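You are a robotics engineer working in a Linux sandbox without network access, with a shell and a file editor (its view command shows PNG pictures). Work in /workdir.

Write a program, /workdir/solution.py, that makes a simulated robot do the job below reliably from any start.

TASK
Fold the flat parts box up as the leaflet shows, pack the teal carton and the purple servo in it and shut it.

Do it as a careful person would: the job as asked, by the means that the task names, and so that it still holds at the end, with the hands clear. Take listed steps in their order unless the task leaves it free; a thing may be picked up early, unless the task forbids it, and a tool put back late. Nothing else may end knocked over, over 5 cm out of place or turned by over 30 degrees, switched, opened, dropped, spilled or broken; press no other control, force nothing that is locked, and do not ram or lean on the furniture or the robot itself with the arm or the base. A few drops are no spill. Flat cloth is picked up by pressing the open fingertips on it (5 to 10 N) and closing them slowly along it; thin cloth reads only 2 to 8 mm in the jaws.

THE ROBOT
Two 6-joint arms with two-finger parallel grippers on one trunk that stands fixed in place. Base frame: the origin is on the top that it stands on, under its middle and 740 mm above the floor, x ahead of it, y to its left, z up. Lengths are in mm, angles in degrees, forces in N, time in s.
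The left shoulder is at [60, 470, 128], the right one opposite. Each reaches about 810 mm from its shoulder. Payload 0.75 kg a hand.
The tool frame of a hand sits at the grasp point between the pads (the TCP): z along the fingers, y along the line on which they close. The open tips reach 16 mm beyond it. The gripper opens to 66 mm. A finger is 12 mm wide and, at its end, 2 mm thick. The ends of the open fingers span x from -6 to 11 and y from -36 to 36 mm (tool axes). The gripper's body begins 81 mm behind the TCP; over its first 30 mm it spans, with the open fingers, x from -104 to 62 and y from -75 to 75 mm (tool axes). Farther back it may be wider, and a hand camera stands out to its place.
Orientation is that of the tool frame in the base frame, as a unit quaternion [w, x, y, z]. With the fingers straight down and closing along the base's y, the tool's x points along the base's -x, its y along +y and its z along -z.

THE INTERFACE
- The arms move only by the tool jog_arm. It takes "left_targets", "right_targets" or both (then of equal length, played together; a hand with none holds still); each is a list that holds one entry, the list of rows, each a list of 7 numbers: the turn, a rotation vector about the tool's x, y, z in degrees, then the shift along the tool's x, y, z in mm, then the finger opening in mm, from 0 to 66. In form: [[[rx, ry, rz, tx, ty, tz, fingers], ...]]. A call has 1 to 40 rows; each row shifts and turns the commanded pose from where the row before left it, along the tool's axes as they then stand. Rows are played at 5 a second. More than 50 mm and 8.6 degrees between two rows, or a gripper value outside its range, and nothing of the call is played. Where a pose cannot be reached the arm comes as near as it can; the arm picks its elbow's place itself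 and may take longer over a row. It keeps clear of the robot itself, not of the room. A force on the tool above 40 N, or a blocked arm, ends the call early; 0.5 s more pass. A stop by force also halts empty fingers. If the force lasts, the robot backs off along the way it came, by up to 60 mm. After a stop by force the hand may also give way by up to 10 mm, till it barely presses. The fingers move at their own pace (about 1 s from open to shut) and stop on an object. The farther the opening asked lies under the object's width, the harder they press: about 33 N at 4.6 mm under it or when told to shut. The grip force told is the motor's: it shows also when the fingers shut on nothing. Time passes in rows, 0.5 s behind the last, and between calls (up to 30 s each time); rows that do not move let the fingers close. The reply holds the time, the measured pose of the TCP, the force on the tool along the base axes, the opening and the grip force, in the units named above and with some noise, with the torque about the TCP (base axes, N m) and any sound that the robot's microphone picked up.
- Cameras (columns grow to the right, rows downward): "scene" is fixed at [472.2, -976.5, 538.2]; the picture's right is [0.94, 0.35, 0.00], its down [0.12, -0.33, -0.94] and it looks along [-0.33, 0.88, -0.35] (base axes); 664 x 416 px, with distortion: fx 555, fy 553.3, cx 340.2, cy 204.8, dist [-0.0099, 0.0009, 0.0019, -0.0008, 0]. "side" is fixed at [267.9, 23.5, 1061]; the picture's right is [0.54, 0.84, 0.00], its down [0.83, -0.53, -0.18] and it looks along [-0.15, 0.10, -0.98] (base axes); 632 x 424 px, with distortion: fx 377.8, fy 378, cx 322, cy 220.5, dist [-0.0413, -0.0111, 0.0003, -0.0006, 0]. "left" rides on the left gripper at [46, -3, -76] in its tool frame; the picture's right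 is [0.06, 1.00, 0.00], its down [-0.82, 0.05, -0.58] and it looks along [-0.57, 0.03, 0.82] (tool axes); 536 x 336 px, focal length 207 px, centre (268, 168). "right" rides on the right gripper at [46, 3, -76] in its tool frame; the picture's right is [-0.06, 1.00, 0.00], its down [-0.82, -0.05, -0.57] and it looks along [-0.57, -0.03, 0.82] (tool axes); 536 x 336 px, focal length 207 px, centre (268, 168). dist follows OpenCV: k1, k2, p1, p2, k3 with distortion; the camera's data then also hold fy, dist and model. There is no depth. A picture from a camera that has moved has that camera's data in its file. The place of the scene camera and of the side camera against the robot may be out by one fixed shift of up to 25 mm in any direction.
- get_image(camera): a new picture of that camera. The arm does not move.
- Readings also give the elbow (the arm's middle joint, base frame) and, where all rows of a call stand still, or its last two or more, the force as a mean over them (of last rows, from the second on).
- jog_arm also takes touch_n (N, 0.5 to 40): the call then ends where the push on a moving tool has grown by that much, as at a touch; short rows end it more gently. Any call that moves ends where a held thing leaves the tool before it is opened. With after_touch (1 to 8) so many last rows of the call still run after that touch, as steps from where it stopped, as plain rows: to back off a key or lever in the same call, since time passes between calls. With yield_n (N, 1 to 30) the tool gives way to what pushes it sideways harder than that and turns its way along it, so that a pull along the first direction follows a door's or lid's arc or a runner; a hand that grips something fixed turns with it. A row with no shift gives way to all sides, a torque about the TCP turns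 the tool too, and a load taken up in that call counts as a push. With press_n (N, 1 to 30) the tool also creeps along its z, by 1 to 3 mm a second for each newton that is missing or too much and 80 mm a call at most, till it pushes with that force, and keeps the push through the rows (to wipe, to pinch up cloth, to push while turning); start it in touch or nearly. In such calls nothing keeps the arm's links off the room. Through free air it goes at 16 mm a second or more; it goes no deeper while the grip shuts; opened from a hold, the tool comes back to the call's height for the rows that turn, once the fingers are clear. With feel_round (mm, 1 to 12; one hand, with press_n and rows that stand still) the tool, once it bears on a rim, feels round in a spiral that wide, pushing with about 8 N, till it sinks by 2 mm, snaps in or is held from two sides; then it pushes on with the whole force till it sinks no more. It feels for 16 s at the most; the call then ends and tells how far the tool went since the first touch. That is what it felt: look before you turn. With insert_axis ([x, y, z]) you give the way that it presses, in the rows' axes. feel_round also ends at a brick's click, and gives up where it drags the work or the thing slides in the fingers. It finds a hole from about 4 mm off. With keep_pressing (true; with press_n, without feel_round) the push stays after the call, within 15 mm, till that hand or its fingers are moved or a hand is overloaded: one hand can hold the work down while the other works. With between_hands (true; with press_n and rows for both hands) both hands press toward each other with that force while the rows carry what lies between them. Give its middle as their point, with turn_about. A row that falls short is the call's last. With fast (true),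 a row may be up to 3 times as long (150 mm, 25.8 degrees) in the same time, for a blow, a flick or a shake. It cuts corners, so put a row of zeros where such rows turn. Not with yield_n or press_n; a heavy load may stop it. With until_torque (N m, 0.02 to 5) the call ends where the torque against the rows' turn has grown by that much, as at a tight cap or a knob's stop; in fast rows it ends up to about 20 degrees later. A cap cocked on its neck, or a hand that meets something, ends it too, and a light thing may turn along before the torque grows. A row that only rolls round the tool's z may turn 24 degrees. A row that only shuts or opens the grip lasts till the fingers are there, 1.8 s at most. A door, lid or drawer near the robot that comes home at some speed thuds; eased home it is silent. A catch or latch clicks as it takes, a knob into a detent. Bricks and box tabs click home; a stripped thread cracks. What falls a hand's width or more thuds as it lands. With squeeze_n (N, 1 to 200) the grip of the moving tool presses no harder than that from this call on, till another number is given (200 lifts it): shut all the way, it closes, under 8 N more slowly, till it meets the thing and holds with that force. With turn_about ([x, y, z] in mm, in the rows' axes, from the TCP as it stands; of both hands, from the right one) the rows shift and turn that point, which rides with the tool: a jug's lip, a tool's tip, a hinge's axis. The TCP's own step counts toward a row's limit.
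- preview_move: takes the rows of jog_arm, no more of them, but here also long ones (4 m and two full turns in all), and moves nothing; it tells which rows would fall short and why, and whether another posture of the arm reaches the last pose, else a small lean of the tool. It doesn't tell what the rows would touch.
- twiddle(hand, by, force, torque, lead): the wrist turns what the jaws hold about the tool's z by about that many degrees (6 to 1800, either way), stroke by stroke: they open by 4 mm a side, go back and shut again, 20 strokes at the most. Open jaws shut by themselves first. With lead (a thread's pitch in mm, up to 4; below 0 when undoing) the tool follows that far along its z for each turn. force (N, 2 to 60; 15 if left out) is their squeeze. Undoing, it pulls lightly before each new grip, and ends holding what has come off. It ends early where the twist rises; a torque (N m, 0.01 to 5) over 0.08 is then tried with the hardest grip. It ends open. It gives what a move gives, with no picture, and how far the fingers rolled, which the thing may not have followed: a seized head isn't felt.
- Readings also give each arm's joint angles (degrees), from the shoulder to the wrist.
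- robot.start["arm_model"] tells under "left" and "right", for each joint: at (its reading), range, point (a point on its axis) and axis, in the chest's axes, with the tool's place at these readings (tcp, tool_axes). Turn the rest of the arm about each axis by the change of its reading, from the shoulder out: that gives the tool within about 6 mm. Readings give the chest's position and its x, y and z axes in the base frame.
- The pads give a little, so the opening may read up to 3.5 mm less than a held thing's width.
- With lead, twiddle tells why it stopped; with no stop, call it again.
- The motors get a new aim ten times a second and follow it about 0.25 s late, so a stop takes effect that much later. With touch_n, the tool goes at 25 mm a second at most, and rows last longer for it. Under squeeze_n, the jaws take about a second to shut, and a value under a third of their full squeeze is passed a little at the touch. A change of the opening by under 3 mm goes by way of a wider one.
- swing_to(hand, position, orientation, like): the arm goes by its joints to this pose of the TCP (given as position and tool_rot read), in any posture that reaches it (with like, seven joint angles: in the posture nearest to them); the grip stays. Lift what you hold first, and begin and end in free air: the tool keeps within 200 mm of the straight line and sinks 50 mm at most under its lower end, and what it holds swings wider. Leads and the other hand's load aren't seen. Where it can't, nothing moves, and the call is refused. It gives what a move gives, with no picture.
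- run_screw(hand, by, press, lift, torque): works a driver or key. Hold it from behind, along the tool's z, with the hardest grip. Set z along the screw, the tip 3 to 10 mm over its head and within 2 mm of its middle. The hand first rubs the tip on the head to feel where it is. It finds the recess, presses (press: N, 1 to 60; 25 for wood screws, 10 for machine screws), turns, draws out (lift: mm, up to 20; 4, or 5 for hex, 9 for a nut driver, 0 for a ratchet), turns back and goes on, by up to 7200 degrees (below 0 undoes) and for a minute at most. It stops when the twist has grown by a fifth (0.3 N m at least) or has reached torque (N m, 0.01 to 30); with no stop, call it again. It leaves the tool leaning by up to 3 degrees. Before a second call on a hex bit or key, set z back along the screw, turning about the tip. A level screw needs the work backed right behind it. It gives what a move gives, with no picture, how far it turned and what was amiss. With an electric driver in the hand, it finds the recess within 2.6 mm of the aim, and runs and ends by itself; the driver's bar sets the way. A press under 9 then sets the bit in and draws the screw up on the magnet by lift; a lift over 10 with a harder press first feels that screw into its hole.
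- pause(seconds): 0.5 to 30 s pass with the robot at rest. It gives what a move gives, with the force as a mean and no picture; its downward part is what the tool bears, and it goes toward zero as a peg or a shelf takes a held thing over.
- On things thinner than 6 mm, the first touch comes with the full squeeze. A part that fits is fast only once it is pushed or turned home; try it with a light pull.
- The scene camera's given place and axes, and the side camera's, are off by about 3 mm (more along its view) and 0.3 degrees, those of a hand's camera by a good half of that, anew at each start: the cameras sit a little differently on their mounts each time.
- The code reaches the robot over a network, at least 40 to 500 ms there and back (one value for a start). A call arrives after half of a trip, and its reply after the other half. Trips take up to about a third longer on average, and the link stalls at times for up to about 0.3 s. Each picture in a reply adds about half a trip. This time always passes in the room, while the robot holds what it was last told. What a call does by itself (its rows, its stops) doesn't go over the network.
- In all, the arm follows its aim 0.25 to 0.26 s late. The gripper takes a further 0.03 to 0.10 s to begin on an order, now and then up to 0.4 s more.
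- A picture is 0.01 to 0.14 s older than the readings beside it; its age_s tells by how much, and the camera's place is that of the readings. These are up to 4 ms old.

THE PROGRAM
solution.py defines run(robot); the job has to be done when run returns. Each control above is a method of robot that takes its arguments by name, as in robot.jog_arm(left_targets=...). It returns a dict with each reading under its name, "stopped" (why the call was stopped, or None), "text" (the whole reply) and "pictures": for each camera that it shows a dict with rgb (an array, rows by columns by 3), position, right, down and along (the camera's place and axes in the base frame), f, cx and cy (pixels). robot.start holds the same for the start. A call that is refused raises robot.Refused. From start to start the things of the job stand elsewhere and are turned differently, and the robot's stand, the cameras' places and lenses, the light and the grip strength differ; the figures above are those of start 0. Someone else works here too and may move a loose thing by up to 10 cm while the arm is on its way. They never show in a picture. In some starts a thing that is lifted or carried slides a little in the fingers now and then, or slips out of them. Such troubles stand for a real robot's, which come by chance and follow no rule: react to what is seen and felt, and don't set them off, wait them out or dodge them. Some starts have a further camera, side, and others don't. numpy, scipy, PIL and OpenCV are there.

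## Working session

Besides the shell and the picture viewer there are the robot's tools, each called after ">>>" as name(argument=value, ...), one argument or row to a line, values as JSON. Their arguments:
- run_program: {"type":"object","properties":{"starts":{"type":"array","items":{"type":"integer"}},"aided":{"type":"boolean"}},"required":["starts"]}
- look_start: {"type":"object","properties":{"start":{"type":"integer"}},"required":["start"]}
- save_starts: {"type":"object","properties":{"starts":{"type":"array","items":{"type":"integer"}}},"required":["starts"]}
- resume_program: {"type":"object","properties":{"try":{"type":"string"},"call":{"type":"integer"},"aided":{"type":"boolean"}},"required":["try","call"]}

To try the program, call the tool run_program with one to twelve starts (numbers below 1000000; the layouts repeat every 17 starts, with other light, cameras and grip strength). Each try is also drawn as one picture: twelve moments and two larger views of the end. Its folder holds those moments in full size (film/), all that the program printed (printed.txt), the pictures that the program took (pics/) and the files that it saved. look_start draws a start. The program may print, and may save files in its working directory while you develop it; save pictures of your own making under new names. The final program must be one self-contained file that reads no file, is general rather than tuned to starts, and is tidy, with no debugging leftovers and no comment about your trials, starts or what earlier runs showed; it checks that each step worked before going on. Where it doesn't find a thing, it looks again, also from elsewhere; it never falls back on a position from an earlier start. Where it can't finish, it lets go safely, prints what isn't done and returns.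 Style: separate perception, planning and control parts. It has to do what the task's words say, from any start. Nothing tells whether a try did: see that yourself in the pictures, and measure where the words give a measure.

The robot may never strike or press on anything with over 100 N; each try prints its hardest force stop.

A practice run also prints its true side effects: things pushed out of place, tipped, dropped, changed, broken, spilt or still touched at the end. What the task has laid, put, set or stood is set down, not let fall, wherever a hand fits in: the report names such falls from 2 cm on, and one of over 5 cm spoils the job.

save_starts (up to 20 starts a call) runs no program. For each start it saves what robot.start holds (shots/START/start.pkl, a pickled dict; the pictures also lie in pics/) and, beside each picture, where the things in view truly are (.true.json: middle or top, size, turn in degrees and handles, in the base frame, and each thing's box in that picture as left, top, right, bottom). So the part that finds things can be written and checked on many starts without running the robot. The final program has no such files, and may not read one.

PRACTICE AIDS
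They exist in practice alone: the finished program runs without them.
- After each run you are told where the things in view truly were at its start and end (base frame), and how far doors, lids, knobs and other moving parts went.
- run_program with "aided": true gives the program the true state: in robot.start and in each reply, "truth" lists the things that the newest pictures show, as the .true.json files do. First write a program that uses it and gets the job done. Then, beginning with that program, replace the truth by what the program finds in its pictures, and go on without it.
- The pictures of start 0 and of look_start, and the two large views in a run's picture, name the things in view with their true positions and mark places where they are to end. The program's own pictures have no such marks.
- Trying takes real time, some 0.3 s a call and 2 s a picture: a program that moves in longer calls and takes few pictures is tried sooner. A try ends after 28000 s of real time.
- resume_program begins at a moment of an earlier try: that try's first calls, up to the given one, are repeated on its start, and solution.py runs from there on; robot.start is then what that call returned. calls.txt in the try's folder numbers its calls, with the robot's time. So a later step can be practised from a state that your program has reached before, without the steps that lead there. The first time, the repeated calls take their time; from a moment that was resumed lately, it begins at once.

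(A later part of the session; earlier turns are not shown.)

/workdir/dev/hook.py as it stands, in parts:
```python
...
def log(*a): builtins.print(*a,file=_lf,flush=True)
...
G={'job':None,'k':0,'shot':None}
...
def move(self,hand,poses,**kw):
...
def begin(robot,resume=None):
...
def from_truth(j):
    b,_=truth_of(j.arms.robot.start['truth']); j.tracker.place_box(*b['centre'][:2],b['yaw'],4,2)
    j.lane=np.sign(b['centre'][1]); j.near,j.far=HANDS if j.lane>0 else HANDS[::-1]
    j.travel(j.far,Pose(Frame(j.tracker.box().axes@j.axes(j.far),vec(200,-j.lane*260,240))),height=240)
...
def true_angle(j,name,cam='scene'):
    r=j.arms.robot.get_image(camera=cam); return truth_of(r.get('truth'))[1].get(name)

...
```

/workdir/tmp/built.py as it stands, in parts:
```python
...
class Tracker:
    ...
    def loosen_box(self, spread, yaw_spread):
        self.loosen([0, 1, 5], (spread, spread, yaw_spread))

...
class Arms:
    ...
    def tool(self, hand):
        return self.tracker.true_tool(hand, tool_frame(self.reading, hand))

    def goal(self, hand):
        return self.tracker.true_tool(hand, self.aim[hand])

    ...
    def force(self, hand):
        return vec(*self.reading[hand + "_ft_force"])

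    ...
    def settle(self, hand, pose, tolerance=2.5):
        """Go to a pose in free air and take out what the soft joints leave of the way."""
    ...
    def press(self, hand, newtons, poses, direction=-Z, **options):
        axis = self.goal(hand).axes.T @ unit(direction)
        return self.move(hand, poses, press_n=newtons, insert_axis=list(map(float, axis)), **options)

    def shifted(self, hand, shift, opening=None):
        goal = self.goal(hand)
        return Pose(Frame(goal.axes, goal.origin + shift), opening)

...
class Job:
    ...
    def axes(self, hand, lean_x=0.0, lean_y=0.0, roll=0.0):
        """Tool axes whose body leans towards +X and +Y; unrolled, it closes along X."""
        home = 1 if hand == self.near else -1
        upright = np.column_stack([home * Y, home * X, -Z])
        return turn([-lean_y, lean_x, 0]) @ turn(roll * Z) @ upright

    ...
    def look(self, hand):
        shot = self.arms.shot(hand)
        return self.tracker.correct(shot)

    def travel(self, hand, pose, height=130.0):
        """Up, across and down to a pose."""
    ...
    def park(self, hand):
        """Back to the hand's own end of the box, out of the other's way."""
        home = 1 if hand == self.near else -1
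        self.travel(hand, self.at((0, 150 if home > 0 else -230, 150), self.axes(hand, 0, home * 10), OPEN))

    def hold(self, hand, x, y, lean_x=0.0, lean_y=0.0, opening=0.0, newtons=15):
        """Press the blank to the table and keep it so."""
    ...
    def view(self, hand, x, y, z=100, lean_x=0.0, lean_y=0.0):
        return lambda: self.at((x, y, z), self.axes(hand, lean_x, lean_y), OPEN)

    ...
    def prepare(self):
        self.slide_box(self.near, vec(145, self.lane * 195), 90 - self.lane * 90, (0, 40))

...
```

>>> run_program(
  starts=[12,4],
  aided=true,
)

```text
start 12: the program ran to its end; ended at 175 s after 78 calls; force stops 3, the hardest at 52 N; side effects: none; picture: runs/026_start12/film.png
truly, at the start (base frame, mm): flat parts box middle [150.0, -128.0, 2.0], turned 172.0 degrees; teal carton middle [18.0, 239.0, 8.0], turned 15.0 degrees; flat parts box inside top [150.0, -130.0, 3.0], turned 172.0 degrees; purple servo middle [119.0, 213.0, 10.0], turned -28.0 degrees; red t-shirt middle [337.0, 247.0, 40.0]; flat parts box left side middle [270.0, -146.0, 2.0], turned to 0.0 degrees (shut 90.0, open 0.0); box leaflet middle [475.0, -232.0, 133.0], turned -89.0 degrees; flat parts box left front ear middle [285.0, -40.0, 2.0], turned to -0.0 degrees (shut 90.0, open 0.0); white basket middle [325.0, 265.0, 30.0], turned -90.0 degrees; flat parts box left back ear middle [254.0, -253.0, 2.0], turned to 0.0 degrees (shut 90.0, open 0.0); flat parts box front wall middle [167.0, -19.0, 2.0], turned to -0.0 degrees (shut 90.0, open 0.0); flat parts box wall top middle [171.0, 13.0, 2.0], turned to -0.0 degrees (shut 90.0, open 0.0); flat parts box inner wall middle [176.0, 45.0, 2.0], turned to -0.0 degrees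 (shut 90.0, open 0.0); flat parts box back wall middle [134.0, -238.0, 2.0], turned to -0.0 degrees (shut 90.0, open 0.0); flat parts box left lid wing middle [226.0, -362.0, 2.0], turned to 0.0 degrees (shut 90.0, open 0.0); flat parts box right side middle [31.0, -111.0, 2.0], turned to -0.0 degrees (shut 90.0, open 0.0)
truly, at the end (base frame, mm): flat parts box middle [96.0, -133.0, 2.0], turned -159.0 degrees; teal carton middle [18.0, 239.0, 8.0], turned 15.0 degrees; flat parts box inside top [97.0, -134.0, 3.0], turned -159.0 degrees; purple servo middle [119.0, 213.0, 10.0], turned -28.0 degrees; flat parts box left back ear middle [201.0, -194.0, 36.0], turned to 55.3 degrees (shut 90.0, open 0.0); flat parts box left side middle [189.0, -97.0, 30.0], turned to 75.0 degrees (shut 90.0, open 0.0); flat parts box back wall middle [137.0, -236.0, 2.0], turned to 0.0 degrees (shut 90.0, open 0.0); flat parts box lid middle [175.0, -334.0, 2.0], turned to -0.0 degrees (shut 90.0, open 0.0); flat parts box left lid wing middle [278.0, -298.0, 2.0], turned to 0.1 degrees (shut 90.0, open 0.0); flat parts box right back ear middle [44.0, -269.0, 30.0], turned to -1.2 degrees (shut 90.0, open 0.0); flat parts box right side middle [6.0, -168.0, 30.0], turned to 78.4 degrees (shut 90.0, open 0.0); flat parts box left front ear middle [150.0, 4.0, 29.0], turned to -0.5 degrees (shut 90.0, open 0.0); flat parts box front wall middle [56.0, -29.0, 2.0], turned to -0.0 degrees (shut 90.0, open 0.0); flat parts box right lid wing middle [74.0, -377.0, 2.0], turned to 0.1 degrees (shut 90.0, open 0.0); flat parts box lid flap middle [211.0, -428.0, 2.0], turned to 0.3 degrees (shut 90.0, open 0.0); flat parts box wall top middle [45.0, 1.0, 2.0], turned to 0.5 degrees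 (shut 90.0, open 0.0)
truly, parts that move: flat parts box left side turns from 90 (shut) to 0 (open) degrees: 0 at the start, 0 to 133.7 on the way, 75 at the end; flat parts box left front ear turns from 90 (shut) to 0 (open) degrees: -0 at the start, -0.5 to 0.1 on the way, -0.5 at the end; flat parts box left back ear turns from 90 (shut) to 0 (open) degrees: 0 at the start, 0 to 100.1 on the way, 55.3 at the end; flat parts box front wall turns from 90 (shut) to 0 (open) degrees: -0 at the start, -0 to 1.2 on the way, -0 at the end; flat parts box wall top turns from 90 (shut) to 0 (open) degrees: -0 at the start, -0 to 0.6 on the way, 0.5 at the end; flat parts box inner wall turns from 90 (shut) to 0 (open) degrees: -0 at the start, -0 to -0 on the way, -0 at the end; flat parts box back wall turns from 90 (shut) to 0 (open) degrees: -0 at the start, -2.7 to 0.1 on the way, 0 at the end; flat parts box left lid wing turns from 90 (shut) to 0 (open) degrees: 0 at the start, 0 to 0.1 on the way, 0.1 at the end

start 4: the program ran to its end; ended at 265 s after 126 calls; force stops 2, the hardest at 60 N; side effects: post box is still touched; post box back is still touched; post box right front ear is still touched; post box left side is still touched; post box left back ear is still touched; picture: runs/026_start4/film.png
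truly, at the start (base frame, mm): flat parts box middle [182.0, -202.0, 2.0], turned -176.0 degrees; teal carton middle [59.0, 181.0, 8.0], turned -84.0 degrees; flat parts box inside top [182.0, -204.0, 3.0], turned -176.0 degrees; purple servo middle [138.0, 244.0, 10.0], turned -82.0 degrees; flat parts box left front ear middle [294.0, -86.0, 2.0], turned to -0.0 degrees (shut 90.0, open 0.0); red t-shirt middle [337.0, 247.0, 40.0]; flat parts box inner wall middle [169.0, -27.0, 2.0], turned to -0.0 degrees (shut 90.0, open 0.0); box leaflet middle [470.0, -198.0, 133.0], turned -81.0 degrees; flat parts box wall top middle [172.0, -59.0, 2.0], turned to -0.0 degrees (shut 90.0, open 0.0); white basket middle [325.0, 265.0, 30.0], turned -90.0 degrees; flat parts box front wall middle [174.0, -91.0, 2.0], turned to -0.0 degrees (shut 90.0, open 0.0); flat parts box left side middle [303.0, -193.0, 2.0], turned to 0.0 degrees (shut 90.0, open 0.0); flat parts box left back ear middle [310.0, -300.0, 2.0], turned to 0.0 degrees (shut 90.0, open 0.0); flat parts box back wall middle [191.0, -312.0, 2.0], turned to -0.0 degrees (shut 90.0, open 0.0); flat parts box left lid wing middle [308.0, -413.0, 2.0], turned to 0.0 degrees (shut 90.0, open 0.0); flat parts box lid middle [198.0, -418.0, 2.0], turned to 0.0 degrees (shut 90.0, open 0.0)
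truly, at the end (base frame, mm): flat parts box middle [112.0, -168.0, 2.0], turned -169.0 degrees; teal carton middle [59.0, 181.0, 8.0], turned -84.0 degrees; flat parts box inside top [112.0, -170.0, 3.0], turned -169.0 degrees; purple servo middle [138.0, 244.0, 10.0], turned -82.0 degrees; flat parts box back wall middle [132.0, -277.0, 2.0], turned to 0.1 degrees (shut 90.0, open 0.0); flat parts box left back ear middle [192.0, -223.0, 34.0], turned to 109.5 degrees (shut 90.0, open 0.0); flat parts box left side middle [206.0, -150.0, 30.0], turned to 81.9 degrees (shut 90.0, open 0.0); flat parts box front wall middle [92.0, -59.0, 2.0], turned to 0.1 degrees (shut 90.0, open 0.0); flat parts box left front ear middle [188.0, -44.0, 30.0], turned to -4.4 degrees (shut 90.0, open 0.0); flat parts box right back ear middle [35.0, -292.0, 30.0], turned to -0.8 degrees (shut 90.0, open 0.0); flat parts box wall top middle [86.0, -27.0, 2.0], turned to 0.7 degrees (shut 90.0, open 0.0); flat parts box right side middle [16.0, -186.0, 30.0], turned to 76.9 degrees (shut 90.0, open 0.0); flat parts box lid middle [152.0, -380.0, 2.0], turned to -0.1 degrees (shut 90.0, open 0.0); flat parts box inner wall middle [80.0, 4.0, 2.0], turned to -0.0 degrees (shut 90.0, open 0.0); flat parts box right front ear middle [-3.0, -80.0, 30.0], turned to 3.0 degrees (shut 90.0, open 0.0); flat parts box left lid wing middle [260.0, -364.0, 2.0], turned to 0.1 degrees (shut 90.0, open 0.0)
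truly, parts that move: flat parts box left front ear turns from 90 (shut) to 0 (open) degrees: -0 at the start, -17.1 to -0 on the way, -4.4 at the end; flat parts box inner wall turns from 90 (shut) to 0 (open) degrees: -0 at the start, -0 to -0 on the way, -0 at the end; flat parts box wall top turns from 90 (shut) to 0 (open) degrees: -0 at the start, -0 to 1.2 on the way, 0.7 at the end; flat parts box front wall turns from 90 (shut) to 0 (open) degrees: -0 at the start, -0 to 0.6 on the way, 0.1 at the end; flat parts box left side turns from 90 (shut) to 0 (open) degrees: 0 at the start, 0 to 142.7 on the way, 81.9 at the end; flat parts box left back ear turns from 90 (shut) to 0 (open) degrees: 0 at the start, -17 to 109.8 on the way, 109.5 at the end; flat parts box back wall turns from 90 (shut) to 0 (open) degrees: -0 at the start, -0.7 to 0.1 on the way, 0.1 at the end; flat parts box left lid wing turns from 90 (shut) to 0 (open) degrees: 0 at the start, 0 to 0.1 on the way, 0.1 at the end
```

```bash
cd /workdir; W=150 dev/L
```

```text
/workdir/runs/026_start12
== prepare call 1 t4
 L1r 46/122 (152 -131 173) T(150 -128 172)
#6 slide_box691 N (-12 103 1) lag(-0 -9 4) F(1 -12 12) g66 
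 L2r 56/147 (150 -195 178) T(150 -192 177)
== fold_sides call 9 t18
 L3l 55/130 (151 -193 178) T(150 -192 177)
 L4r 23/54 (149 -201 178) T(152 -205 178)
#20 pick_up_edge717 N (-124 -41 -0) lag(-1 -1 4) F(-1 -1 11) g65 
#21 pick_up_edge724 N (-116 -35 -1) lag(-22 4 1) F(-17 -9 2) g66 
#22 pick_up_edge725 N (-103 -27 26) lag(-18 12 -6) F(-11 2 -6) g66 
#23 pick_up_edge726 N (-124 -39 3) lag(-1 0 3) F(-1 -0 4) g66 
#24 fold_side745 N (-94 -35 42) lag(-13 5 -6) F(-12 -6 -4) g66 
#25 fold_side747 N (-50 -39 32) lag(-3 1 3) F(-2 1 8) g20 
#26 fold_side749 N (-116 -38 98) lag(2 2 -11) F(-1 -1 -7) g66 
 L5r 26/62 (137 -208 174) T(139 -213 174) s-=76/68[5]
 L6r 25/59 (141 -210 175) T(139 -213 174)
#33 pick_up_edge717 N (123 -41 -1) lag(1 -2 4) F(1 -1 6) g66 
#34 pick_up_edge724 N (113 -40 -2) lag(20 -1 1) F(15 -7 0) g66 
#35 pick_up_edge725 N (85 -38 28) lag(0 1 -3) F(1 -1 -7) g66 
#36 pick_up_edge726 N (123 -42 3) lag(1 -2 4) F(-0 -0 4) g66 
#37 fold_side745 N (90 -39 45) lag(10 1 -3) F(7 -6 -7) g66 
#38 fold_side747 N (49 -42 35) lag(3 -2 6) F(1 0 7) g20 
#39 fold_side749 N (118 -38 103) lag(0 2 -5) F(0 -1 -7) g66 
 L7r 29/60 (149 -213 176) T(148 -215 176) s+=72/68[5]
 L8r 31/63 (150 -213 176) T(148 -215 175)
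#46 fold_side745 N (80 -36 41) lag(0 4 -7) F(0 -2 -8) g66 
#47 fold_side747 N (54 -42 33) lag(8 -2 3) F(6 1 9) g19 
#48 fold_side749 N (119 -37 100) lag(1 3 -8) F(0 -2 -7) g66 
 L9r 28/61 (149 -214 176) T(148 -215 175) s+=79/79[6]
== fold_back_ears call 50 t121
 L10r 74/175 (147 -214 175) T(148 -215 175)
#55 fold_ear773 N (-35 100 3) lag(0 0 0) F(-3 -1 -5) g66 q(58 -16 149 -7 50 -12) stopped in row 16 (right hand): the force on the tool passed its limi
 now e-+=60 back=-3 s-=93 s+=79
#57 fold_ear776 N (-18 101 99) lag(3 0 -4) F(0 -1 -7) g66 
 L11r 61/160 (136 -182 176) T(132 -175 176) e-+=46/48[4]
 L12r 68/165 (136 -181 176) T(132 -175 176)
#63 fold_ear773 N (-37 50 0) lag(3 12 -6) F(4 18 9) g66 
 now e-+=100 s-=81 s+=79 e+-=15
#65 fold_ear776 N (-20 110 91) lag(1 9 -12) F(-2 -4 -5) g66 
 L13r LOST -7/136 (136 -181 176) T(133 -156 -164) e-+=55/85[4] e+-=5/0
 L14r LOST -7/145 (136 -181 176) T(133 -156 -164) e-+=55/85[4]
 L15r 41/91 (139 -162 194) T(133 -156 -164) e-+=55/55[5]
 L16r 53/129 (139 -162 195) T(133 -156 -164)
#75 fold_ear773 N (-29 72 -1) lag(0 0 0) F(-5 -5 2) g66 q(67 -2 136 -8 43 -34) stopped in row 14 (right hand): the force on the tool passed its limit 
 now e-+=70 s-=77 s+=78 e+-=3
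#77 fold_ear776 N (-10 116 77) lag(0 0 0) F(-1 -1 4) g66 q(58 -8 126 1 76 -52) stopped in row 10 (right hand): the force on the tool passed its limit
UNFINISHED dev: too many failed moves
 peek scene ('(96 -133 2 -159)', 0) e-+=55 s-=75 e++=-1 s+=78
78 174.6 s get_image
/workdir/runs/026_start4
#1 travel655 F (-185 -219 205) lag(0 0 0) F(7 -12 -5) g66 q(57 47 18 -0 116 56) left hand out of reach, approached as far as the arm can: row 1 (row 1
== prepare call 1 t1
 L1r 43/129 (183 -204 -176) T(182 -202 -176)
#5 slide_box691 N (43 25 7) lag(-10 -1 4) F(-7 -2 10) g65 
 L2r 55/148 (143 -189 183) T(140 -185 -177)
== fold_sides call 8 t12
 L3l 67/143 (141 -191 183) T(140 -185 -177)
 L4r 22/51 (139 -197 182) T(142 -199 -176)
#19 pick_up_edge717 N (-124 -41 7) lag(-1 -1 4) F(-1 -2 7) g66 
#20 pick_up_edge724 N (-115 -33 6) lag(-22 6 1) F(-18 -9 -0) g66 
#21 pick_up_edge725 N (-103 -27 36) lag(-17 12 -3) F(-11 -2 -5) g66 
#22 pick_up_edge726 N (-126 -38 12) lag(-2 1 5) F(-2 -2 4) g66 
#23 fold_side745 N (-94 -34 46) lag(-14 6 -3) F(-15 -8 -4) g66 
#24 fold_side747 N (-56 -37 37) lag(-10 3 8) F(-5 -0 16) g22 
#25 fold_side749 N (-116 -36 99) lag(2 3 -9) F(-1 1 -6) g66 
 L5r 26/60 (132 -204 180) T(132 -207 -179) s-=72/72[5]
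 L6r 28/56 (132 -205 180) T(132 -208 -179)
#32 fold_side745 N (-81 -37 40) lag(-1 2 -9) F(-5 -6 -6) g66 
#33 fold_side747 N (-53 -38 33) lag(-7 2 5) F(-4 3 16) g20 
#34 fold_side749 N (-116 -36 97) lag(2 4 -11) F(1 0 -7) g66 
 L7r 24/62 (132 -205 180) T(132 -208 -179) s-=83/84[3] e--=-4/0 e-+=-3/0
 L8r 26/55 (131 -204 179) T(132 -208 -179) s-=83/73[4]
 L9r 21/54 (135 -208 180) T(132 -208 -179)
#44 pick_up_edge717 N (123 -40 6) lag(-1 -1 4) F(1 -0 6) g66 
#45 pick_up_edge724 N (112 -40 6) lag(19 0 2) F(15 -9 -0) g66 
#46 pick_up_edge725 N (86 -34 35) lag(0 6 -3) F(0 -1 -8) g66 
#47 pick_up_edge726 N (123 -39 11) lag(-1 1 5) F(1 -2 6) g66 
#48 fold_side745 N (81 -34 45) lag(1 6 -3) F(0 1 -7) g66 
#49 fold_side747 N (45 -39 34) lag(-1 1 4) F(2 -1 4) g20 
#50 fold_side749 N (118 -35 105) lag(-0 5 -3) F(-1 -1 -7) g66 
 L10r 28/59 (145 -212 182) T(144 -210 -177) s+=0/1[3]
 L11r 32/68 (145 -211 182) T(144 -210 -177) s+=0/-0[9]
 L12r 27/65 (145 -212 182) T(144 -210 -177)
#59 pick_up_edge717 N (123 -40 6) lag(0 -1 4) F(1 -2 3) g66 
#60 pick_up_edge724 N (114 -41 6) lag(21 -1 2) F(15 -8 -4) g66 
#61 pick_up_edge725 N (85 -35 36) lag(0 4 -2) F(0 -1 -8) g66 
#62 pick_up_edge726 N (123 -39 11) lag(0 0 5) F(1 -3 6) g66 
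#63 fold_side745 N (81 -35 46) lag(1 5 -2) F(-0 -0 -8) g66 
#64 fold_side747 N (46 -40 35) lag(1 0 6) F(1 -1 4) g20 
#65 fold_side749 N (119 -37 104) lag(1 3 -5) F(-0 -0 -7) g66 
 L13r 28/60 (153 -213 183) T(153 -210 -176) s+=0/-0[3]
 L14r 32/68 (153 -213 183) T(153 -210 -176) s+=0/-0[9]
 L15r 26/64 (154 -214 183) T(153 -210 -176)
#74 pick_up_edge717 N (124 -41 7) lag(1 -1 4) F(1 -1 4) g66 
#75 pick_up_edge724 N (115 -41 7) lag(22 -1 2) F(17 -8 -1) g66 
#76 pick_up_edge725 N (86 -36 37) lag(1 4 -1) F(0 -1 -7) g66 
#77 pick_up_edge726 N (122 -41 12) lag(-1 -1 6) F(1 -3 5) g66 
#78 fold_side745 N (82 -36 46) lag(2 4 -3) F(1 1 -7) g66 
#79 fold_side747 N (48 -40 35) lag(2 -0 6) F(0 -1 4) g20 
#80 fold_side749 N (119 -34 105) lag(1 6 -3) F(-0 1 -7) g66 
 L16r 29/61 (159 -214 183) T(158 -210 -175) s+=0/-0[4]
 L17r 34/71 (159 -214 184) T(158 -210 -175) s+=0/-0[8]
 L18r 27/65 (160 -215 183) T(158 -210 -175)
#89 pick_up_edge717 N (123 -42 7) lag(0 -3 4) F(0 -1 7) g66 
#90 pick_up_edge724 N (116 -44 6) lag(22 -4 2) F(17 -9 0) g66 
#91 pick_up_edge725 N (87 -36 36) lag(2 4 -3) F(0 0 -8) g66 
#92 pick_up_edge726 N (123 -41 10) lag(-0 -2 3) F(1 -3 5) g66 
#93 fold_side745 N (81 -36 45) lag(1 4 -3) F(0 1 -8) g66 
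#94 fold_side747 N (45 -42 34) lag(-1 -2 5) F(1 -1 4) g20 
#95 fold_side749 N (119 -38 105) lag(1 2 -3) F(0 -0 -8) g66 
 L19r 27/60 (166 -215 185) T(164 -209 -173) s+=5/2[2]
 L20r 33/70 (166 -215 185) T(164 -209 -173) s+=5/1[5]
 L21r 27/65 (166 -215 185) T(164 -209 -173)
#103 pick_up_edge717 N (123 -41 7) lag(0 -1 4) F(0 -4 3) g66 
#104 pick_up_edge724 N (115 -41 7) lag(22 -1 2) F(15 -6 -2) g66 
#105 pick_up_edge725 N (101 -39 40) lag(16 1 1) F(11 -1 -3) g66 
#106 pick_up_edge726 N (124 -41 14) lag(1 -1 7) F(2 -2 5) g66 
#107 fold_side745 N (88 -36 45) lag(9 4 -3) F(5 -0 -9) g66 
#108 fold_side747 N (50 -43 38) lag(4 -3 9) F(2 -1 10) g20 
#109 fold_side749 N (119 -36 104) lag(1 4 -5) F(-0 -0 -8) g66 
 L22r 30/61 (169 -215 185) T(167 -209 -173) s+=78/78[6]
== fold_back_ears call 111 t242
 L23r 69/161 (167 -211 186) T(166 -209 -173)
#117 fold_ear773 N (-31 107 6) lag(0 0 0) F(2 3 -1) g66 q(50 -10 144 -5 47 -32) stopped in row 15 (right hand): the force on the tool passed its limit
 now e-+=24 e--=-3 s-=92 s+=78
#119 fold_ear776 N (-18 102 99) lag(4 2 -4) F(0 1 -7) g66 
 L24r 53/149 (127 -187 183) T(124 -182 -176) e-+=21/20[4]
 L25r 65/174 (127 -186 183) T(124 -182 -176)
#125 fold_ear773 N (-21 68 5) lag(0 0 0) F(-4 -8 0) g66 q(74 -8 143 -11 44 -10) stopped in row 16 (right hand): the force on the tool passed its limit
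UNFINISHED dev: too many failed moves
 peek scene ('(112 -168 2 -169)', 0) e-+=110 s-=82 e--=-4 s+=77 e+-=3
126 264.9 s get_image
```

```bash
cd /workdir; cat > solution.py <<'E'
exec(open('/workdir/dev/hook.py').read())
def run(robot):
    G['cheat']=1; G['quiet']=1
    j=begin(robot); from_truth(j); a=j.arms; T=j.tracker
    j.prepare(); j.park(j.near); j.hold(j.far,0,-68,lean_y=-28,opening=46,newtons=25)
    h=j.near
    for s,trials in((1,[(7,0,0,3,1),(7,0,0,15,3),(7,0,0,15,1),(4,0,0,15,3),(7,10,0,15,3),(7,-10,0,15,3),(7,0,12,15,3),(7,0,-12,15,3),(7,0,0,3,3)]),(-1,[(7,0,0,15,3),(7,0,0,3,3)])):
      name=('side',s)
      j.travel(h,j.view(h,0,60)(),height=100); j.travel(h,j.view(h,s*110,60)(),height=100)
      for k,(lean,ly,roll,chunk,step) in enumerate(trials):
        def finger(x,z,y=-30): return j.at((s*x,y,z),j.axes(h,s*lean,ly,roll),OPEN,s*X)
        j.travel(h,finger(156,30),height=30); j.look(h)
        inward=T.box().axes@(-s*X)
        a.settle(h,finger(156,7)); a.press(h,4,[STILL]*8)
        a.move(h,[a.shifted(h,Z*2),a.shifted(h,inward*22+Z*2),STILL],step=4); t1=j.tip(h,s*X)
        out=[]; n=15//chunk if (k<len(trials)-1) else 10
        for i in range(n):
            a.move(h,[a.shifted(h,inward*chunk*.1+Z*chunk)],step=step); d=j.tip(h,s*X)-t1
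            out.append(f"| {d[0]*s:.1f} {d[1]:.1f} {d[2]:.1f} e{58.5*sin(true_angle(j,name,h)):.1f}")
        log(s,lean,ly,roll,chunk,step,*out)
        a.move(h,[a.shifted(h,-inward*28+Z*10)],step=10); T.loosen_box(4,1)
E
```

```text
(no output)
```

>>> run_program(
  starts=[12,4],
  aided=true,
)

```text
start 12: the program ran to its end; ended at 221 s after 161 calls; force stops 0; side effects: post box is still touched; picture: runs/027_start12/film.png
truly, at the start (base frame, mm): flat parts box middle [150.0, -128.0, 2.0], turned 172.0 degrees; teal carton middle [18.0, 239.0, 8.0], turned 15.0 degrees; flat parts box inside top [150.0, -130.0, 3.0], turned 172.0 degrees; purple servo middle [119.0, 213.0, 10.0], turned -28.0 degrees; red t-shirt middle [337.0, 247.0, 40.0]; flat parts box left side middle [270.0, -146.0, 2.0], turned to 0.0 degrees (shut 90.0, open 0.0); box leaflet middle [475.0, -232.0, 133.0], turned -89.0 degrees; flat parts box left front ear middle [285.0, -40.0, 2.0], turned to -0.0 degrees (shut 90.0, open 0.0); white basket middle [325.0, 265.0, 30.0], turned -90.0 degrees; flat parts box left back ear middle [254.0, -253.0, 2.0], turned to 0.0 degrees (shut 90.0, open 0.0); flat parts box front wall middle [167.0, -19.0, 2.0], turned to -0.0 degrees (shut 90.0, open 0.0); flat parts box wall top middle [171.0, 13.0, 2.0], turned to -0.0 degrees (shut 90.0, open 0.0); flat parts box inner wall middle [176.0, 45.0, 2.0], turned to -0.0 degrees (shut 90.0, open 0.0); flat parts box back wall middle [134.0, -238.0, 2.0], turned to -0.0 degrees (shut 90.0, open 0.0); flat parts box left lid wing middle [226.0, -362.0, 2.0], turned to 0.0 degrees (shut 90.0, open 0.0); flat parts box right side middle [31.0, -111.0, 2.0],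 turned to -0.0 degrees (shut 90.0, open 0.0)
truly, at the end (base frame, mm): flat parts box middle [162.0, -212.0, 2.0], turned -178.0 degrees; teal carton middle [18.0, 239.0, 8.0], turned 15.0 degrees; flat parts box inside top [162.0, -213.0, 3.0], turned -178.0 degrees; purple servo middle [119.0, 213.0, 10.0], turned -28.0 degrees; flat parts box front wall middle [159.0, -101.0, 2.0], turned to 0.5 degrees (shut 90.0, open 0.0); flat parts box wall top middle [158.0, -68.0, 2.0], turned to -0.1 degrees (shut 90.0, open 0.0); flat parts box left side middle [283.0, -207.0, 3.0], turned to 2.0 degrees (shut 90.0, open 0.0); flat parts box left front ear middle [279.0, -100.0, 3.0], turned to 0.2 degrees (shut 90.0, open 0.0); flat parts box inner wall middle [156.0, -37.0, 2.0], turned to -0.0 degrees (shut 90.0, open 0.0); flat parts box right front ear middle [38.0, -108.0, 2.0], turned to 0.5 degrees (shut 90.0, open 0.0); flat parts box right side middle [42.0, -216.0, 2.0], turned to 0.0 degrees (shut 90.0, open 0.0); flat parts box left back ear middle [286.0, -315.0, 3.0], turned to 0.2 degrees (shut 90.0, open 0.0); box leaflet middle [475.0, -232.0, 133.0], turned -89.0 degrees; flat parts box back wall middle [166.0, -322.0, 2.0], turned to -0.4 degrees (shut 90.0, open 0.0); flat parts box right back ear middle [46.0, -323.0, 2.0], turned to 0.0 degrees (shut 90.0, open 0.0); flat parts box left lid wing middle [279.0, -427.0, 2.0], turned to 0.0 degrees (shut 90.0, open 0.0)
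truly, parts that move: flat parts box left side turns from 90 (shut) to 0 (open) degrees: 0 at the start, 0 to 18 on the way, 2 at the end; flat parts box left front ear turns from 90 (shut) to 0 (open) degrees: -0 at the start, -0 to 0.2 on the way, 0.2 at the end; flat parts box left back ear turns from 90 (shut) to 0 (open) degrees: 0 at the start, 0 to 0.2 on the way, 0.2 at the end; flat parts box front wall turns from 90 (shut) to 0 (open) degrees: -0 at the start, -0 to 0.5 on the way, 0.5 at the end; flat parts box wall top turns from 90 (shut) to 0 (open) degrees: -0 at the start, -0.1 to -0 on the way, -0.1 at the end; flat parts box inner wall turns from 90 (shut) to 0 (open) degrees: -0 at the start, -0 to -0 on the way, -0 at the end; flat parts box back wall turns from 90 (shut) to 0 (open) degrees: -0 at the start, -0.8 to -0 on the way, -0.4 at the end; flat parts box left lid wing turns from 90 (shut) to 0 (open) degrees: 0 at the start, 0 to 0.1 on the way, 0 at the end

start 4: the program ran to its end; ended at 182 s after 160 calls; force stops 0; side effects: post box is still touched; picture: runs/027_start4/film.png
truly, at the start (base frame, mm): flat parts box middle [182.0, -202.0, 2.0], turned -176.0 degrees; teal carton middle [59.0, 181.0, 8.0], turned -84.0 degrees; flat parts box inside top [182.0, -204.0, 3.0], turned -176.0 degrees; purple servo middle [138.0, 244.0, 10.0], turned -82.0 degrees; flat parts box left front ear middle [294.0, -86.0, 2.0], turned to -0.0 degrees (shut 90.0, open 0.0); red t-shirt middle [337.0, 247.0, 40.0]; flat parts box inner wall middle [169.0, -27.0, 2.0], turned to -0.0 degrees (shut 90.0, open 0.0); box leaflet middle [470.0, -198.0, 133.0], turned -81.0 degrees; flat parts box wall top middle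 [172.0, -59.0, 2.0], turned to -0.0 degrees (shut 90.0, open 0.0); white basket middle [325.0, 265.0, 30.0], turned -90.0 degrees; flat parts box front wall middle [174.0, -91.0, 2.0], turned to -0.0 degrees (shut 90.0, open 0.0); flat parts box left side middle [303.0, -193.0, 2.0], turned to 0.0 degrees (shut 90.0, open 0.0); flat parts box left back ear middle [310.0, -300.0, 2.0], turned to 0.0 degrees (shut 90.0, open 0.0); flat parts box back wall middle [191.0, -312.0, 2.0], turned to -0.0 degrees (shut 90.0, open 0.0); flat parts box left lid wing middle [308.0, -413.0, 2.0], turned to 0.0 degrees (shut 90.0, open 0.0); flat parts box lid middle [198.0, -418.0, 2.0], turned to 0.0 degrees (shut 90.0, open 0.0)
truly, at the end (base frame, mm): flat parts box middle [156.0, -213.0, 2.0], turned -173.0 degrees; teal carton middle [59.0, 181.0, 8.0], turned -84.0 degrees; flat parts box inside top [156.0, -214.0, 3.0], turned -173.0 degrees; purple servo middle [138.0, 244.0, 10.0], turned -82.0 degrees; flat parts box front wall middle [142.0, -103.0, 2.0], turned to 0.1 degrees (shut 90.0, open 0.0); flat parts box left side middle [275.0, -197.0, 2.0], turned to 0.1 degrees (shut 90.0, open 0.0); flat parts box wall top middle [138.0, -71.0, 2.0], turned to -0.0 degrees (shut 90.0, open 0.0); flat parts box left front ear middle [262.0, -90.0, 2.0], turned to 0.0 degrees (shut 90.0, open 0.0); flat parts box inner wall middle [134.0, -39.0, 2.0], turned to -0.0 degrees (shut 90.0, open 0.0); flat parts box right front ear middle [23.0, -121.0, 2.0], turned to 0.1 degrees (shut 90.0, open 0.0); flat parts box right side middle [36.0, -228.0, 2.0], turned to 0.0 degrees (shut 90.0, open 0.0); flat parts box left back ear middle [289.0, -304.0, 2.0], turned to 0.0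 degrees (shut 90.0, open 0.0); box leaflet middle [470.0, -198.0, 133.0], turned -81.0 degrees; flat parts box back wall middle [170.0, -322.0, 2.0], turned to -0.1 degrees (shut 90.0, open 0.0); flat parts box right back ear middle [50.0, -335.0, 2.0], turned to 0.2 degrees (shut 90.0, open 0.0); flat parts box left lid wing middle [292.0, -417.0, 2.0], turned to 0.0 degrees (shut 90.0, open 0.0)
truly, parts that move: flat parts box left front ear turns from 90 (shut) to 0 (open) degrees: -0 at the start, -0 to -0 on the way, 0 at the end; flat parts box inner wall turns from 90 (shut) to 0 (open) degrees: -0 at the start, -0 to -0 on the way, -0 at the end; flat parts box wall top turns from 90 (shut) to 0 (open) degrees: -0 at the start, -0 to -0 on the way, -0 at the end; flat parts box front wall turns from 90 (shut) to 0 (open) degrees: -0 at the start, -0 to 0.1 on the way, 0.1 at the end; flat parts box left side turns from 90 (shut) to 0 (open) degrees: 0 at the start, 0 to 13.4 on the way, 0.1 at the end; flat parts box left back ear turns from 90 (shut) to 0 (open) degrees: 0 at the start, 0 to 0.1 on the way, 0 at the end; flat parts box back wall turns from 90 (shut) to 0 (open) degrees: -0 at the start, -0.1 to -0 on the way, -0.1 at the end; flat parts box left lid wing turns from 90 (shut) to 0 (open) degrees: 0 at the start, 0 to 0 on the way, 0 at the end
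```

```bash
cd /workdir; W=260 dev/L
```

```text
/workdir/runs/027_start12
1 7 0 0 3 1 | -1.2 -0.1 -0.2 e0.2 | -3.0 2.6 0.1 e0.2 | -4.2 4.3 1.5 e1.4 | -4.9 5.0 3.5 e3.5 | -5.3 5.5 5.9 e5.9
1 7 0 0 15 3 | -3.4 3.5 8.1 e8.3
1 7 0 0 15 1 | -2.6 2.6 8.1 e8.2
1 4 0 0 15 3 | -3.7 3.5 9.1 e9.1
1 7 10 0 15 3 | -3.1 2.8 9.3 e9.5
1 7 -10 0 15 3 | -16.7 5.3 8.4 e0.0
1 7 0 12 15 3 | -3.3 3.1 8.2 e8.2
1 7 0 -12 15 3 | -1.9 2.6 9.2 e9.2
1 7 0 0 3 3 | -0.0 -0.1 0.1 e0.0 | -0.7 0.8 1.1 e1.1 | -1.2 1.4 4.0 e3.8 | -1.6 1.7 6.8 e7.0 | -2.1 1.9 9.5 e9.8 | -2.9 2.2 12.3 e12.4 | -14.8 5.4 15.6 e0.0 | -15.0 5.9 18.3 e0.0 | -15.2 6.3 20.3 e0.0 | -15.9 6.2 24.3 e0.0
-1 7 0 0 15 3 | -5.0 4.3 7.7 e8.1
-1 7 0 0 3 3 | -0.3 0.4 0.8 e1.2 | -1.1 1.3 3.0 e3.2 | -2.0 2.3 5.1 e5.4 | -3.0 3.1 8.0 e7.8 | -3.5 3.3 9.9 e10.3 | -4.5 3.6 12.4 e12.9 | -5.3 3.8 15.3 e15.4 | -5.9 4.0 18.0 e18.1 | -17.3 -3.4 20.7 e2.0 | -17.2 -3.5 23.4 e2.0
161 221.3 s jog_arm
/workdir/runs/027_start4
#1 travel655 F (-185 -219 205) lag(0 0 0) F(7 -12 -5) g66 q(57 47 18 -0 116 56) left hand out of reach, approached as far as the arm can: row 1 (row 1: the arm is stretched; short by 24.0 mm
1 7 0 0 3 1 | -1.2 1.5 0.1 e0.1 | -2.1 3.1 2.3 e2.6 | -3.1 4.2 4.6 e5.0 | -3.6 5.4 5.3 e5.4 | -4.5 5.8 8.1 e8.2
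1 7 0 0 15 3 | -3.6 4.8 9.8 e10.2
1 7 0 0 15 1 | -3.1 3.4 8.7 e8.7
1 4 0 0 15 3 | -3.1 3.4 9.7 e10.1
1 7 10 0 15 3 | -4.1 3.9 11.1 e11.7
1 7 -10 0 15 3 | -15.6 6.9 9.6 e0.0
1 7 0 12 15 3 | -4.0 4.6 9.2 e9.5
1 7 0 -12 15 3 | -17.2 5.2 10.9 e0.0
1 7 0 0 3 3 | -0.1 0.3 0.5 e0.5 | -0.7 1.2 2.2 e2.1 | -0.6 1.3 5.1 e5.1 | -1.2 1.5 8.2 e8.4 | -1.5 1.9 10.3 e10.7 | -2.3 2.3 12.8 e12.9 | -16.3 5.4 16.6 e0.0 | -16.4 5.7 20.2 e0.0 | -16.9 6.1 22.5 e0.0 | -16.9 5.6 25.7 e0.0
-1 7 0 0 15 3 | -5.1 4.0 7.5 e7.5
-1 7 0 0 3 3 | -1.2 1.0 0.1 e0.0 | -3.2 2.7 0.1 e0.0 | -4.5 4.1 1.2 e1.1 | -5.0 4.4 4.4 e4.3 | -6.2 5.6 6.8 e6.8 | -6.9 5.9 9.2 e9.2 | -7.3 6.0 10.7 e10.6 | -7.9 6.0 13.7 e13.6 | -19.2 -1.3 16.0 e0.1 | -19.7 -1.0 19.8 e0.1
160 181.8 s jog_arm
```

```bash
cd /workdir; python3 - <<'E'
s=open('solution.py').read()
a=s.index("    for s,trials in")
s=s[:a]+'''    base=[(7,-10,0,14),(7,-10,0,22),(7,-10,0,32),(7,-10,-12,22),(7,-10,12,22),(4,-10,0,22),(7,0,0,14),(7,0,0,32),(7,10,10,22),(7,10,0,22)]
    for s,trials in((1,base),(-1,[(7,-10,0,22),(7,10,10,22),(7,10,0,22)])):
      name=('side',s)
      j.travel(h,j.view(h,0,60)(),height=100); j.travel(h,j.view(h,s*110,60)(),height=100)
      for k,(lean,ly,roll,push) in enumerate(trials):
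        def finger(x,z,y=-20): return j.at((s*x,y,z),j.axes(h,s*lean,ly,s*roll),OPEN,s*X)
        j.travel(h,finger(156,30),height=30); j.look(h); rest=G['true'].get(name)
        inward=T.box().axes@(-s*X)
        a.settle(h,finger(156,7)); a.press(h,4,[STILL]*8)
        a.move(h,[a.shifted(h,Z*2),a.shifted(h,inward*push+Z*2),STILL],step=4); t1=j.tip(h,s*X); last=0; F=None; d0=0
        for i in range(14):
            a.move(h,[a.shifted(h,inward*.4+Z*(6 if i==0 else 2))],step=3); d=j.tip(h,s*X)-t1
            lag=(a.goal(h).origin-a.tool(h).origin)@inward
            if lag<.5*d0 or lag<3: break
            last=d[2]; F=a.force(h)@T.box().axes; d0=lag
        log(s,lean,ly,roll,push,'rest',rest,f'held to {last:.1f} lag {d0:.0f}',F is not None and ii(F),'end',true_angle(j,name,h))
        a.move(h,[a.shifted(h,-inward*(push+10)+Z*10)],step=10); T.loosen_box(4,1)
'''
open('solution.py','w').write(s)
E
```

```text
(no output)
```

>>> run_program(
  starts=[12,4],
  aided=true,
)

```text
start 12: the program ran to its end; ended at 327 s after 260 calls; force stops 0; side effects: post box is still touched; picture: runs/028_start12/film.png
truly, at the start (base frame, mm): flat parts box middle [150.0, -128.0, 2.0], turned 172.0 degrees; teal carton middle [18.0, 239.0, 8.0], turned 15.0 degrees; flat parts box inside top [150.0, -130.0, 3.0], turned 172.0 degrees; purple servo middle [119.0, 213.0, 10.0], turned -28.0 degrees; red t-shirt middle [337.0, 247.0, 40.0]; flat parts box left side middle [270.0, -146.0, 2.0], turned to 0.0 degrees (shut 90.0, open 0.0); box leaflet middle [475.0, -232.0, 133.0], turned -89.0 degrees; flat parts box left front ear middle [285.0, -40.0, 2.0], turned to -0.0 degrees (shut 90.0, open 0.0); white basket middle [325.0, 265.0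, 30.0], turned -90.0 degrees; flat parts box left back ear middle [254.0, -253.0, 2.0], turned to 0.0 degrees (shut 90.0, open 0.0); flat parts box front wall middle [167.0, -19.0, 2.0], turned to -0.0 degrees (shut 90.0, open 0.0); flat parts box wall top middle [171.0, 13.0, 2.0], turned to -0.0 degrees (shut 90.0, open 0.0); flat parts box inner wall middle [176.0, 45.0, 2.0], turned to -0.0 degrees (shut 90.0, open 0.0); flat parts box back wall middle [134.0, -238.0, 2.0], turned to -0.0 degrees (shut 90.0, open 0.0); flat parts box left lid wing middle [226.0, -362.0, 2.0], turned to 0.0 degrees (shut 90.0, open 0.0); flat parts box right side middle [31.0, -111.0, 2.0], turned to -0.0 degrees (shut 90.0, open 0.0)
truly, at the end (base frame, mm): flat parts box middle [152.0, -216.0, 2.0], turned 177.0 degrees; teal carton middle [18.0, 239.0, 8.0], turned 15.0 degrees; flat parts box inside top [152.0, -217.0, 4.0], turned 177.0 degrees; purple servo middle [119.0, 213.0, 10.0], turned -28.0 degrees; flat parts box front wall middle [157.0, -105.0, 2.0], turned to 1.3 degrees (shut 90.0, open 0.0); flat parts box left side middle [272.0, -221.0, 10.0], turned to 15.6 degrees (shut 90.0, open 0.0); flat parts box wall top middle [159.0, -73.0, 2.0], turned to -0.1 degrees (shut 90.0, open 0.0); flat parts box left front ear middle [276.0, -113.0, 9.0], turned to 0.7 degrees (shut 90.0, open 0.0); flat parts box inner wall middle [160.0, -41.0, 3.0], turned to -0.0 degrees (shut 90.0, open 0.0); flat parts box right front ear middle [40.0, -103.0, 14.0], turned to 0.7 degrees (shut 90.0, open 0.0); flat parts box left back ear middle [267.0, -328.0, 11.0], turned to 0.1 degrees (shut 90.0, open 0.0); flat parts box right side middle [35.0, -210.0, 15.0], turned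 to 25.7 degrees (shut 90.0, open 0.0); box leaflet middle [475.0, -232.0, 133.0], turned -89.0 degrees; flat parts box back wall middle [147.0, -326.0, 3.0], turned to -0.6 degrees (shut 90.0, open 0.0); flat parts box right back ear middle [30.0, -318.0, 16.0], turned to 0.0 degrees (shut 90.0, open 0.0); flat parts box left lid wing middle [252.0, -440.0, 2.0], turned to 0.1 degrees (shut 90.0, open 0.0)
truly, parts that move: flat parts box left side turns from 90 (shut) to 0 (open) degrees: 0 at the start, 0 to 36.4 on the way, 15.6 at the end; flat parts box left front ear turns from 90 (shut) to 0 (open) degrees: -0 at the start, -0 to 0.9 on the way, 0.7 at the end; flat parts box left back ear turns from 90 (shut) to 0 (open) degrees: 0 at the start, 0 to 0.2 on the way, 0.1 at the end; flat parts box front wall turns from 90 (shut) to 0 (open) degrees: -0 at the start, -0 to 1.3 on the way, 1.3 at the end; flat parts box wall top turns from 90 (shut) to 0 (open) degrees: -0 at the start, -0.1 to -0 on the way, -0.1 at the end; flat parts box inner wall turns from 90 (shut) to 0 (open) degrees: -0 at the start, -0 to -0 on the way, -0 at the end; flat parts box back wall turns from 90 (shut) to 0 (open) degrees: -0 at the start, -1.2 to -0 on the way, -0.6 at the end; flat parts box left lid wing turns from 90 (shut) to 0 (open) degrees: 0 at the start, 0 to 0.1 on the way, 0.1 at the end

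start 4: the program ran to its end; ended at 258 s after 241 calls; force stops 0; side effects: post box is still touched; picture: runs/028_start4/film.png
truly, at the start (base frame, mm): flat parts box middle [182.0, -202.0, 2.0], turned -176.0 degrees; teal carton middle [59.0, 181.0, 8.0], turned -84.0 degrees; flat parts box inside top [182.0, -204.0, 3.0], turned -176.0 degrees; purple servo middle [138.0, 244.0, 10.0], turned -82.0 degrees; flat parts box left front ear middle [294.0, -86.0, 2.0], turned to -0.0 degrees (shut 90.0, open 0.0); red t-shirt middle [337.0, 247.0, 40.0]; flat parts box inner wall middle [169.0, -27.0, 2.0], turned to -0.0 degrees (shut 90.0, open 0.0); box leaflet middle [470.0, -198.0, 133.0], turned -81.0 degrees; flat parts box wall top middle [172.0, -59.0, 2.0], turned to -0.0 degrees (shut 90.0, open 0.0); white basket middle [325.0, 265.0, 30.0], turned -90.0 degrees; flat parts box front wall middle [174.0, -91.0, 2.0], turned to -0.0 degrees (shut 90.0, open 0.0); flat parts box left side middle [303.0, -193.0, 2.0], turned to 0.0 degrees (shut 90.0, open 0.0); flat parts box left back ear middle [310.0, -300.0, 2.0], turned to 0.0 degrees (shut 90.0, open 0.0); flat parts box back wall middle [191.0, -312.0, 2.0], turned to -0.0 degrees (shut 90.0, open 0.0); flat parts box left lid wing middle [308.0, -413.0, 2.0], turned to 0.0 degrees (shut 90.0, open 0.0); flat parts box lid middle [198.0, -418.0, 2.0], turned to 0.0 degrees (shut 90.0, open 0.0)
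truly, at the end (base frame, mm): flat parts box middle [142.0, -213.0, 2.0], turned -178.0 degrees; teal carton middle [59.0, 181.0, 8.0], turned -84.0 degrees; flat parts box inside top [142.0, -215.0, 3.0], turned -178.0 degrees; purple servo middle [138.0, 244.0, 10.0], turned -82.0 degrees; flat parts box front wall middle [138.0, -103.0, 2.0], turned to 0.1 degrees (shut 90.0, open 0.0); flat parts box left side middle [262.0, -209.0, 6.0], turned to 9.8 degrees (shut 90.0, open 0.0); flat parts box wall top middle [137.0, -70.0, 2.0], turned to -0.0 degrees (shut 90.0, open 0.0); flat parts box inner wall middle [136.0, -38.0, 2.0], turned to -0.0 degrees (shut 90.0, open 0.0); flat parts box left front ear middle [258.0, -102.0, 6.0], turned to 0.0 degrees (shut 90.0, open 0.0); flat parts box right front ear middle [21.0, -110.0, 15.0], turned to 0.0 degrees (shut 90.0, open 0.0); flat parts box right side middle [25.0, -218.0, 16.0], turned to 28.7 degrees (shut 90.0, open 0.0); flat parts box left back ear middle [266.0, -317.0, 7.0], turned to 0.2 degrees (shut 90.0, open 0.0); flat parts box back wall middle [146.0, -324.0, 2.0], turned to -0.0 degrees (shut 90.0, open 0.0); box leaflet middle [470.0, -198.0, 133.0], turned -81.0 degrees; flat parts box right back ear middle [29.0, -325.0, 15.0], turned to 0.1 degrees (shut 90.0, open 0.0); flat parts box left lid wing middle [259.0, -429.0, 2.0], turned to 0.1 degrees (shut 90.0, open 0.0)
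truly, parts that move: flat parts box left front ear turns from 90 (shut) to 0 (open) degrees: -0 at the start, -0 to 0.1 on the way, 0 at the end; flat parts box inner wall turns from 90 (shut) to 0 (open) degrees: -0 at the start, -0 to -0 on the way, -0 at the end; flat parts box wall top turns from 90 (shut) to 0 (open) degrees: -0 at the start, -0 to -0 on the way, -0 at the end; flat parts box front wall turns from 90 (shut) to 0 (open) degrees: -0 at the start, -0 to 0.1 on the way, 0.1 at the end; flat parts box left side turns from 90 (shut) to 0 (open) degrees: 0 at the start, 0 to 30 on the way, 9.8 at the end; flat parts box left back ear turns from 90 (shut) to 0 (open) degrees: 0 at the start, 0 to 0.2 on the way, 0.2 at the end; flat parts box back wall turns from 90 (shut) to 0 (open) degrees: -0 at the start, -0 to -0 on the way, -0 at the end; flat parts box left lid wing turns from 90 (shut) to 0 (open) degrees: 0 at the start, 0 to 0.1 on the way, 0.1 at the end
```

```bash
cd /workdir; W=120 dev/L
```

```text
/workdir/runs/028_start12
1 7 -10 0 14 rest 0.2 held to 12.5 lag 7 (6 -1 -10) end 0.0
1 7 -10 0 22 rest 0.0 held to 7.3 lag 13 (9 -2 -9) end 0.4
1 7 -10 0 32 rest 0.4 held to 25.7 lag 14 (10 -1 -7) end 26.9
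 L7r 33/80 (174 -206 183) T(170 -211 -178) s+=8/0
1 7 -10 -12 22 rest 8.2 held to 25.7 lag 8 (4 -5 -9) end 36.0
 L8r 22/56 (175 -207 183) T(172 -211 -177) s+=15/9
1 7 -10 12 22 rest 14.7 held to 24.7 lag 6 (3 -4 -10) end 41.5
 L9r 28/67 (176 -208 184) T(173 -211 -176) s+=19/9
1 4 -10 0 22 rest 19.1 held to 22.9 lag 5 (2 -2 -10) end 41.5
1 7 0 0 14 rest 20.4 held to 0.0 lag 0 False end 20.3
1 7 0 0 32 rest 20.3 held to 25.0 lag 4 (4 -4 -9) end 51.6
 L12r 24/65 (180 -209 185) T(175 -211 -175) s+=26/21
1 7 10 10 22 rest 25.6 held to 9.7 lag 4 (3 -4 -8) end 39.9
 L13r 29/76 (181 -209 185) T(175 -211 -175) s+=26/21
1 7 10 0 22 rest 25.8 held to 7.5 lag 3 (3 -3 -9) end 36.5
 L14r 23/56 (175 -212 185) T(175 -211 -175) s+=26/21
-1 7 -10 0 22 rest 0.2 held to 21.6 lag 10 (-9 -1 -9) end 21.2
 L15r 25/52 (165 -216 183) T(164 -213 -178) s-=5/-0 s+=26/21
-1 7 10 10 22 rest 4.6 held to 25.5 lag 8 (-8 -0 -8) end 31.6
 L16r 26/63 (158 -214 181) T(156 -215 179) s-=11/-0 s+=26/21
-1 7 10 0 22 rest 11.4 held to 23.2 lag 7 (-8 -2 -7) end 36.4
260 327.1 s jog_arm
/workdir/runs/028_start4
#1 travel655 F (-185 -219 204) lag(0 0 0) F(7 -12 -5) g66 q(57 46 18 -0 116 56) left hand out of reach, approached as fa
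1 7 -10 0 14 rest 0.2 held to 1.9 lag 8 (5 -7 -6) end 0.0
1 7 -10 0 22 rest 0.0 held to 2.6 lag 14 (9 -4 -7) end 0.0
1 7 -10 0 32 rest 0.0 held to 24.4 lag 16 (9 0 -9) end 24.9
 L7r 35/81 (163 -209 187) T(158 -207 -172) s+=6/0
1 7 -10 -12 22 rest 6.2 held to 26.9 lag 10 (6 -2 -9) end 34.8
 L8r 22/55 (165 -211 187) T(161 -208 -171) s+=13/7
1 7 -10 12 22 rest 13.4 held to 26.1 lag 6 (3 -1 -11) end 44.0
 L9r 29/67 (166 -211 188) T(162 -208 -171) s+=19/14
1 4 -10 0 22 rest 19.3 held to 25.1 lag 4 (3 0 -10) end 45.2
 L10r 27/69 (168 -210 188) T(163 -208 -171) s+=22/15
1 7 0 0 14 rest 21.8 held to 0.0 lag 0 False end 23.6
1 7 0 0 32 rest 22.4 held to 25.6 lag 5 (3 0 -10) end 55.4
 L12r 25/66 (169 -209 188) T(163 -209 -171) s+=28/22
1 7 10 10 22 rest 28.5 held to 9.8 lag 3 (0 -0 -10) end 45.4
1 7 10 0 22 rest 28.7 held to 0.0 lag 0 False end 35.7
-1 7 -10 0 22 rest 0.2 held to 15.7 lag 11 (-7 -3 -6) end 0.1
-1 7 10 10 22 rest 0.1 held to 17.6 lag 11 (-10 -1 -9) end 2.8
 L16r 29/62 (150 -215 186) T(147 -212 -176) s-=3/-0
-1 7 10 0 22 rest 2.8 held to 25.7 lag 9 (-9 -1 -8) end 30.0
241 258.2 s jog_arm
```

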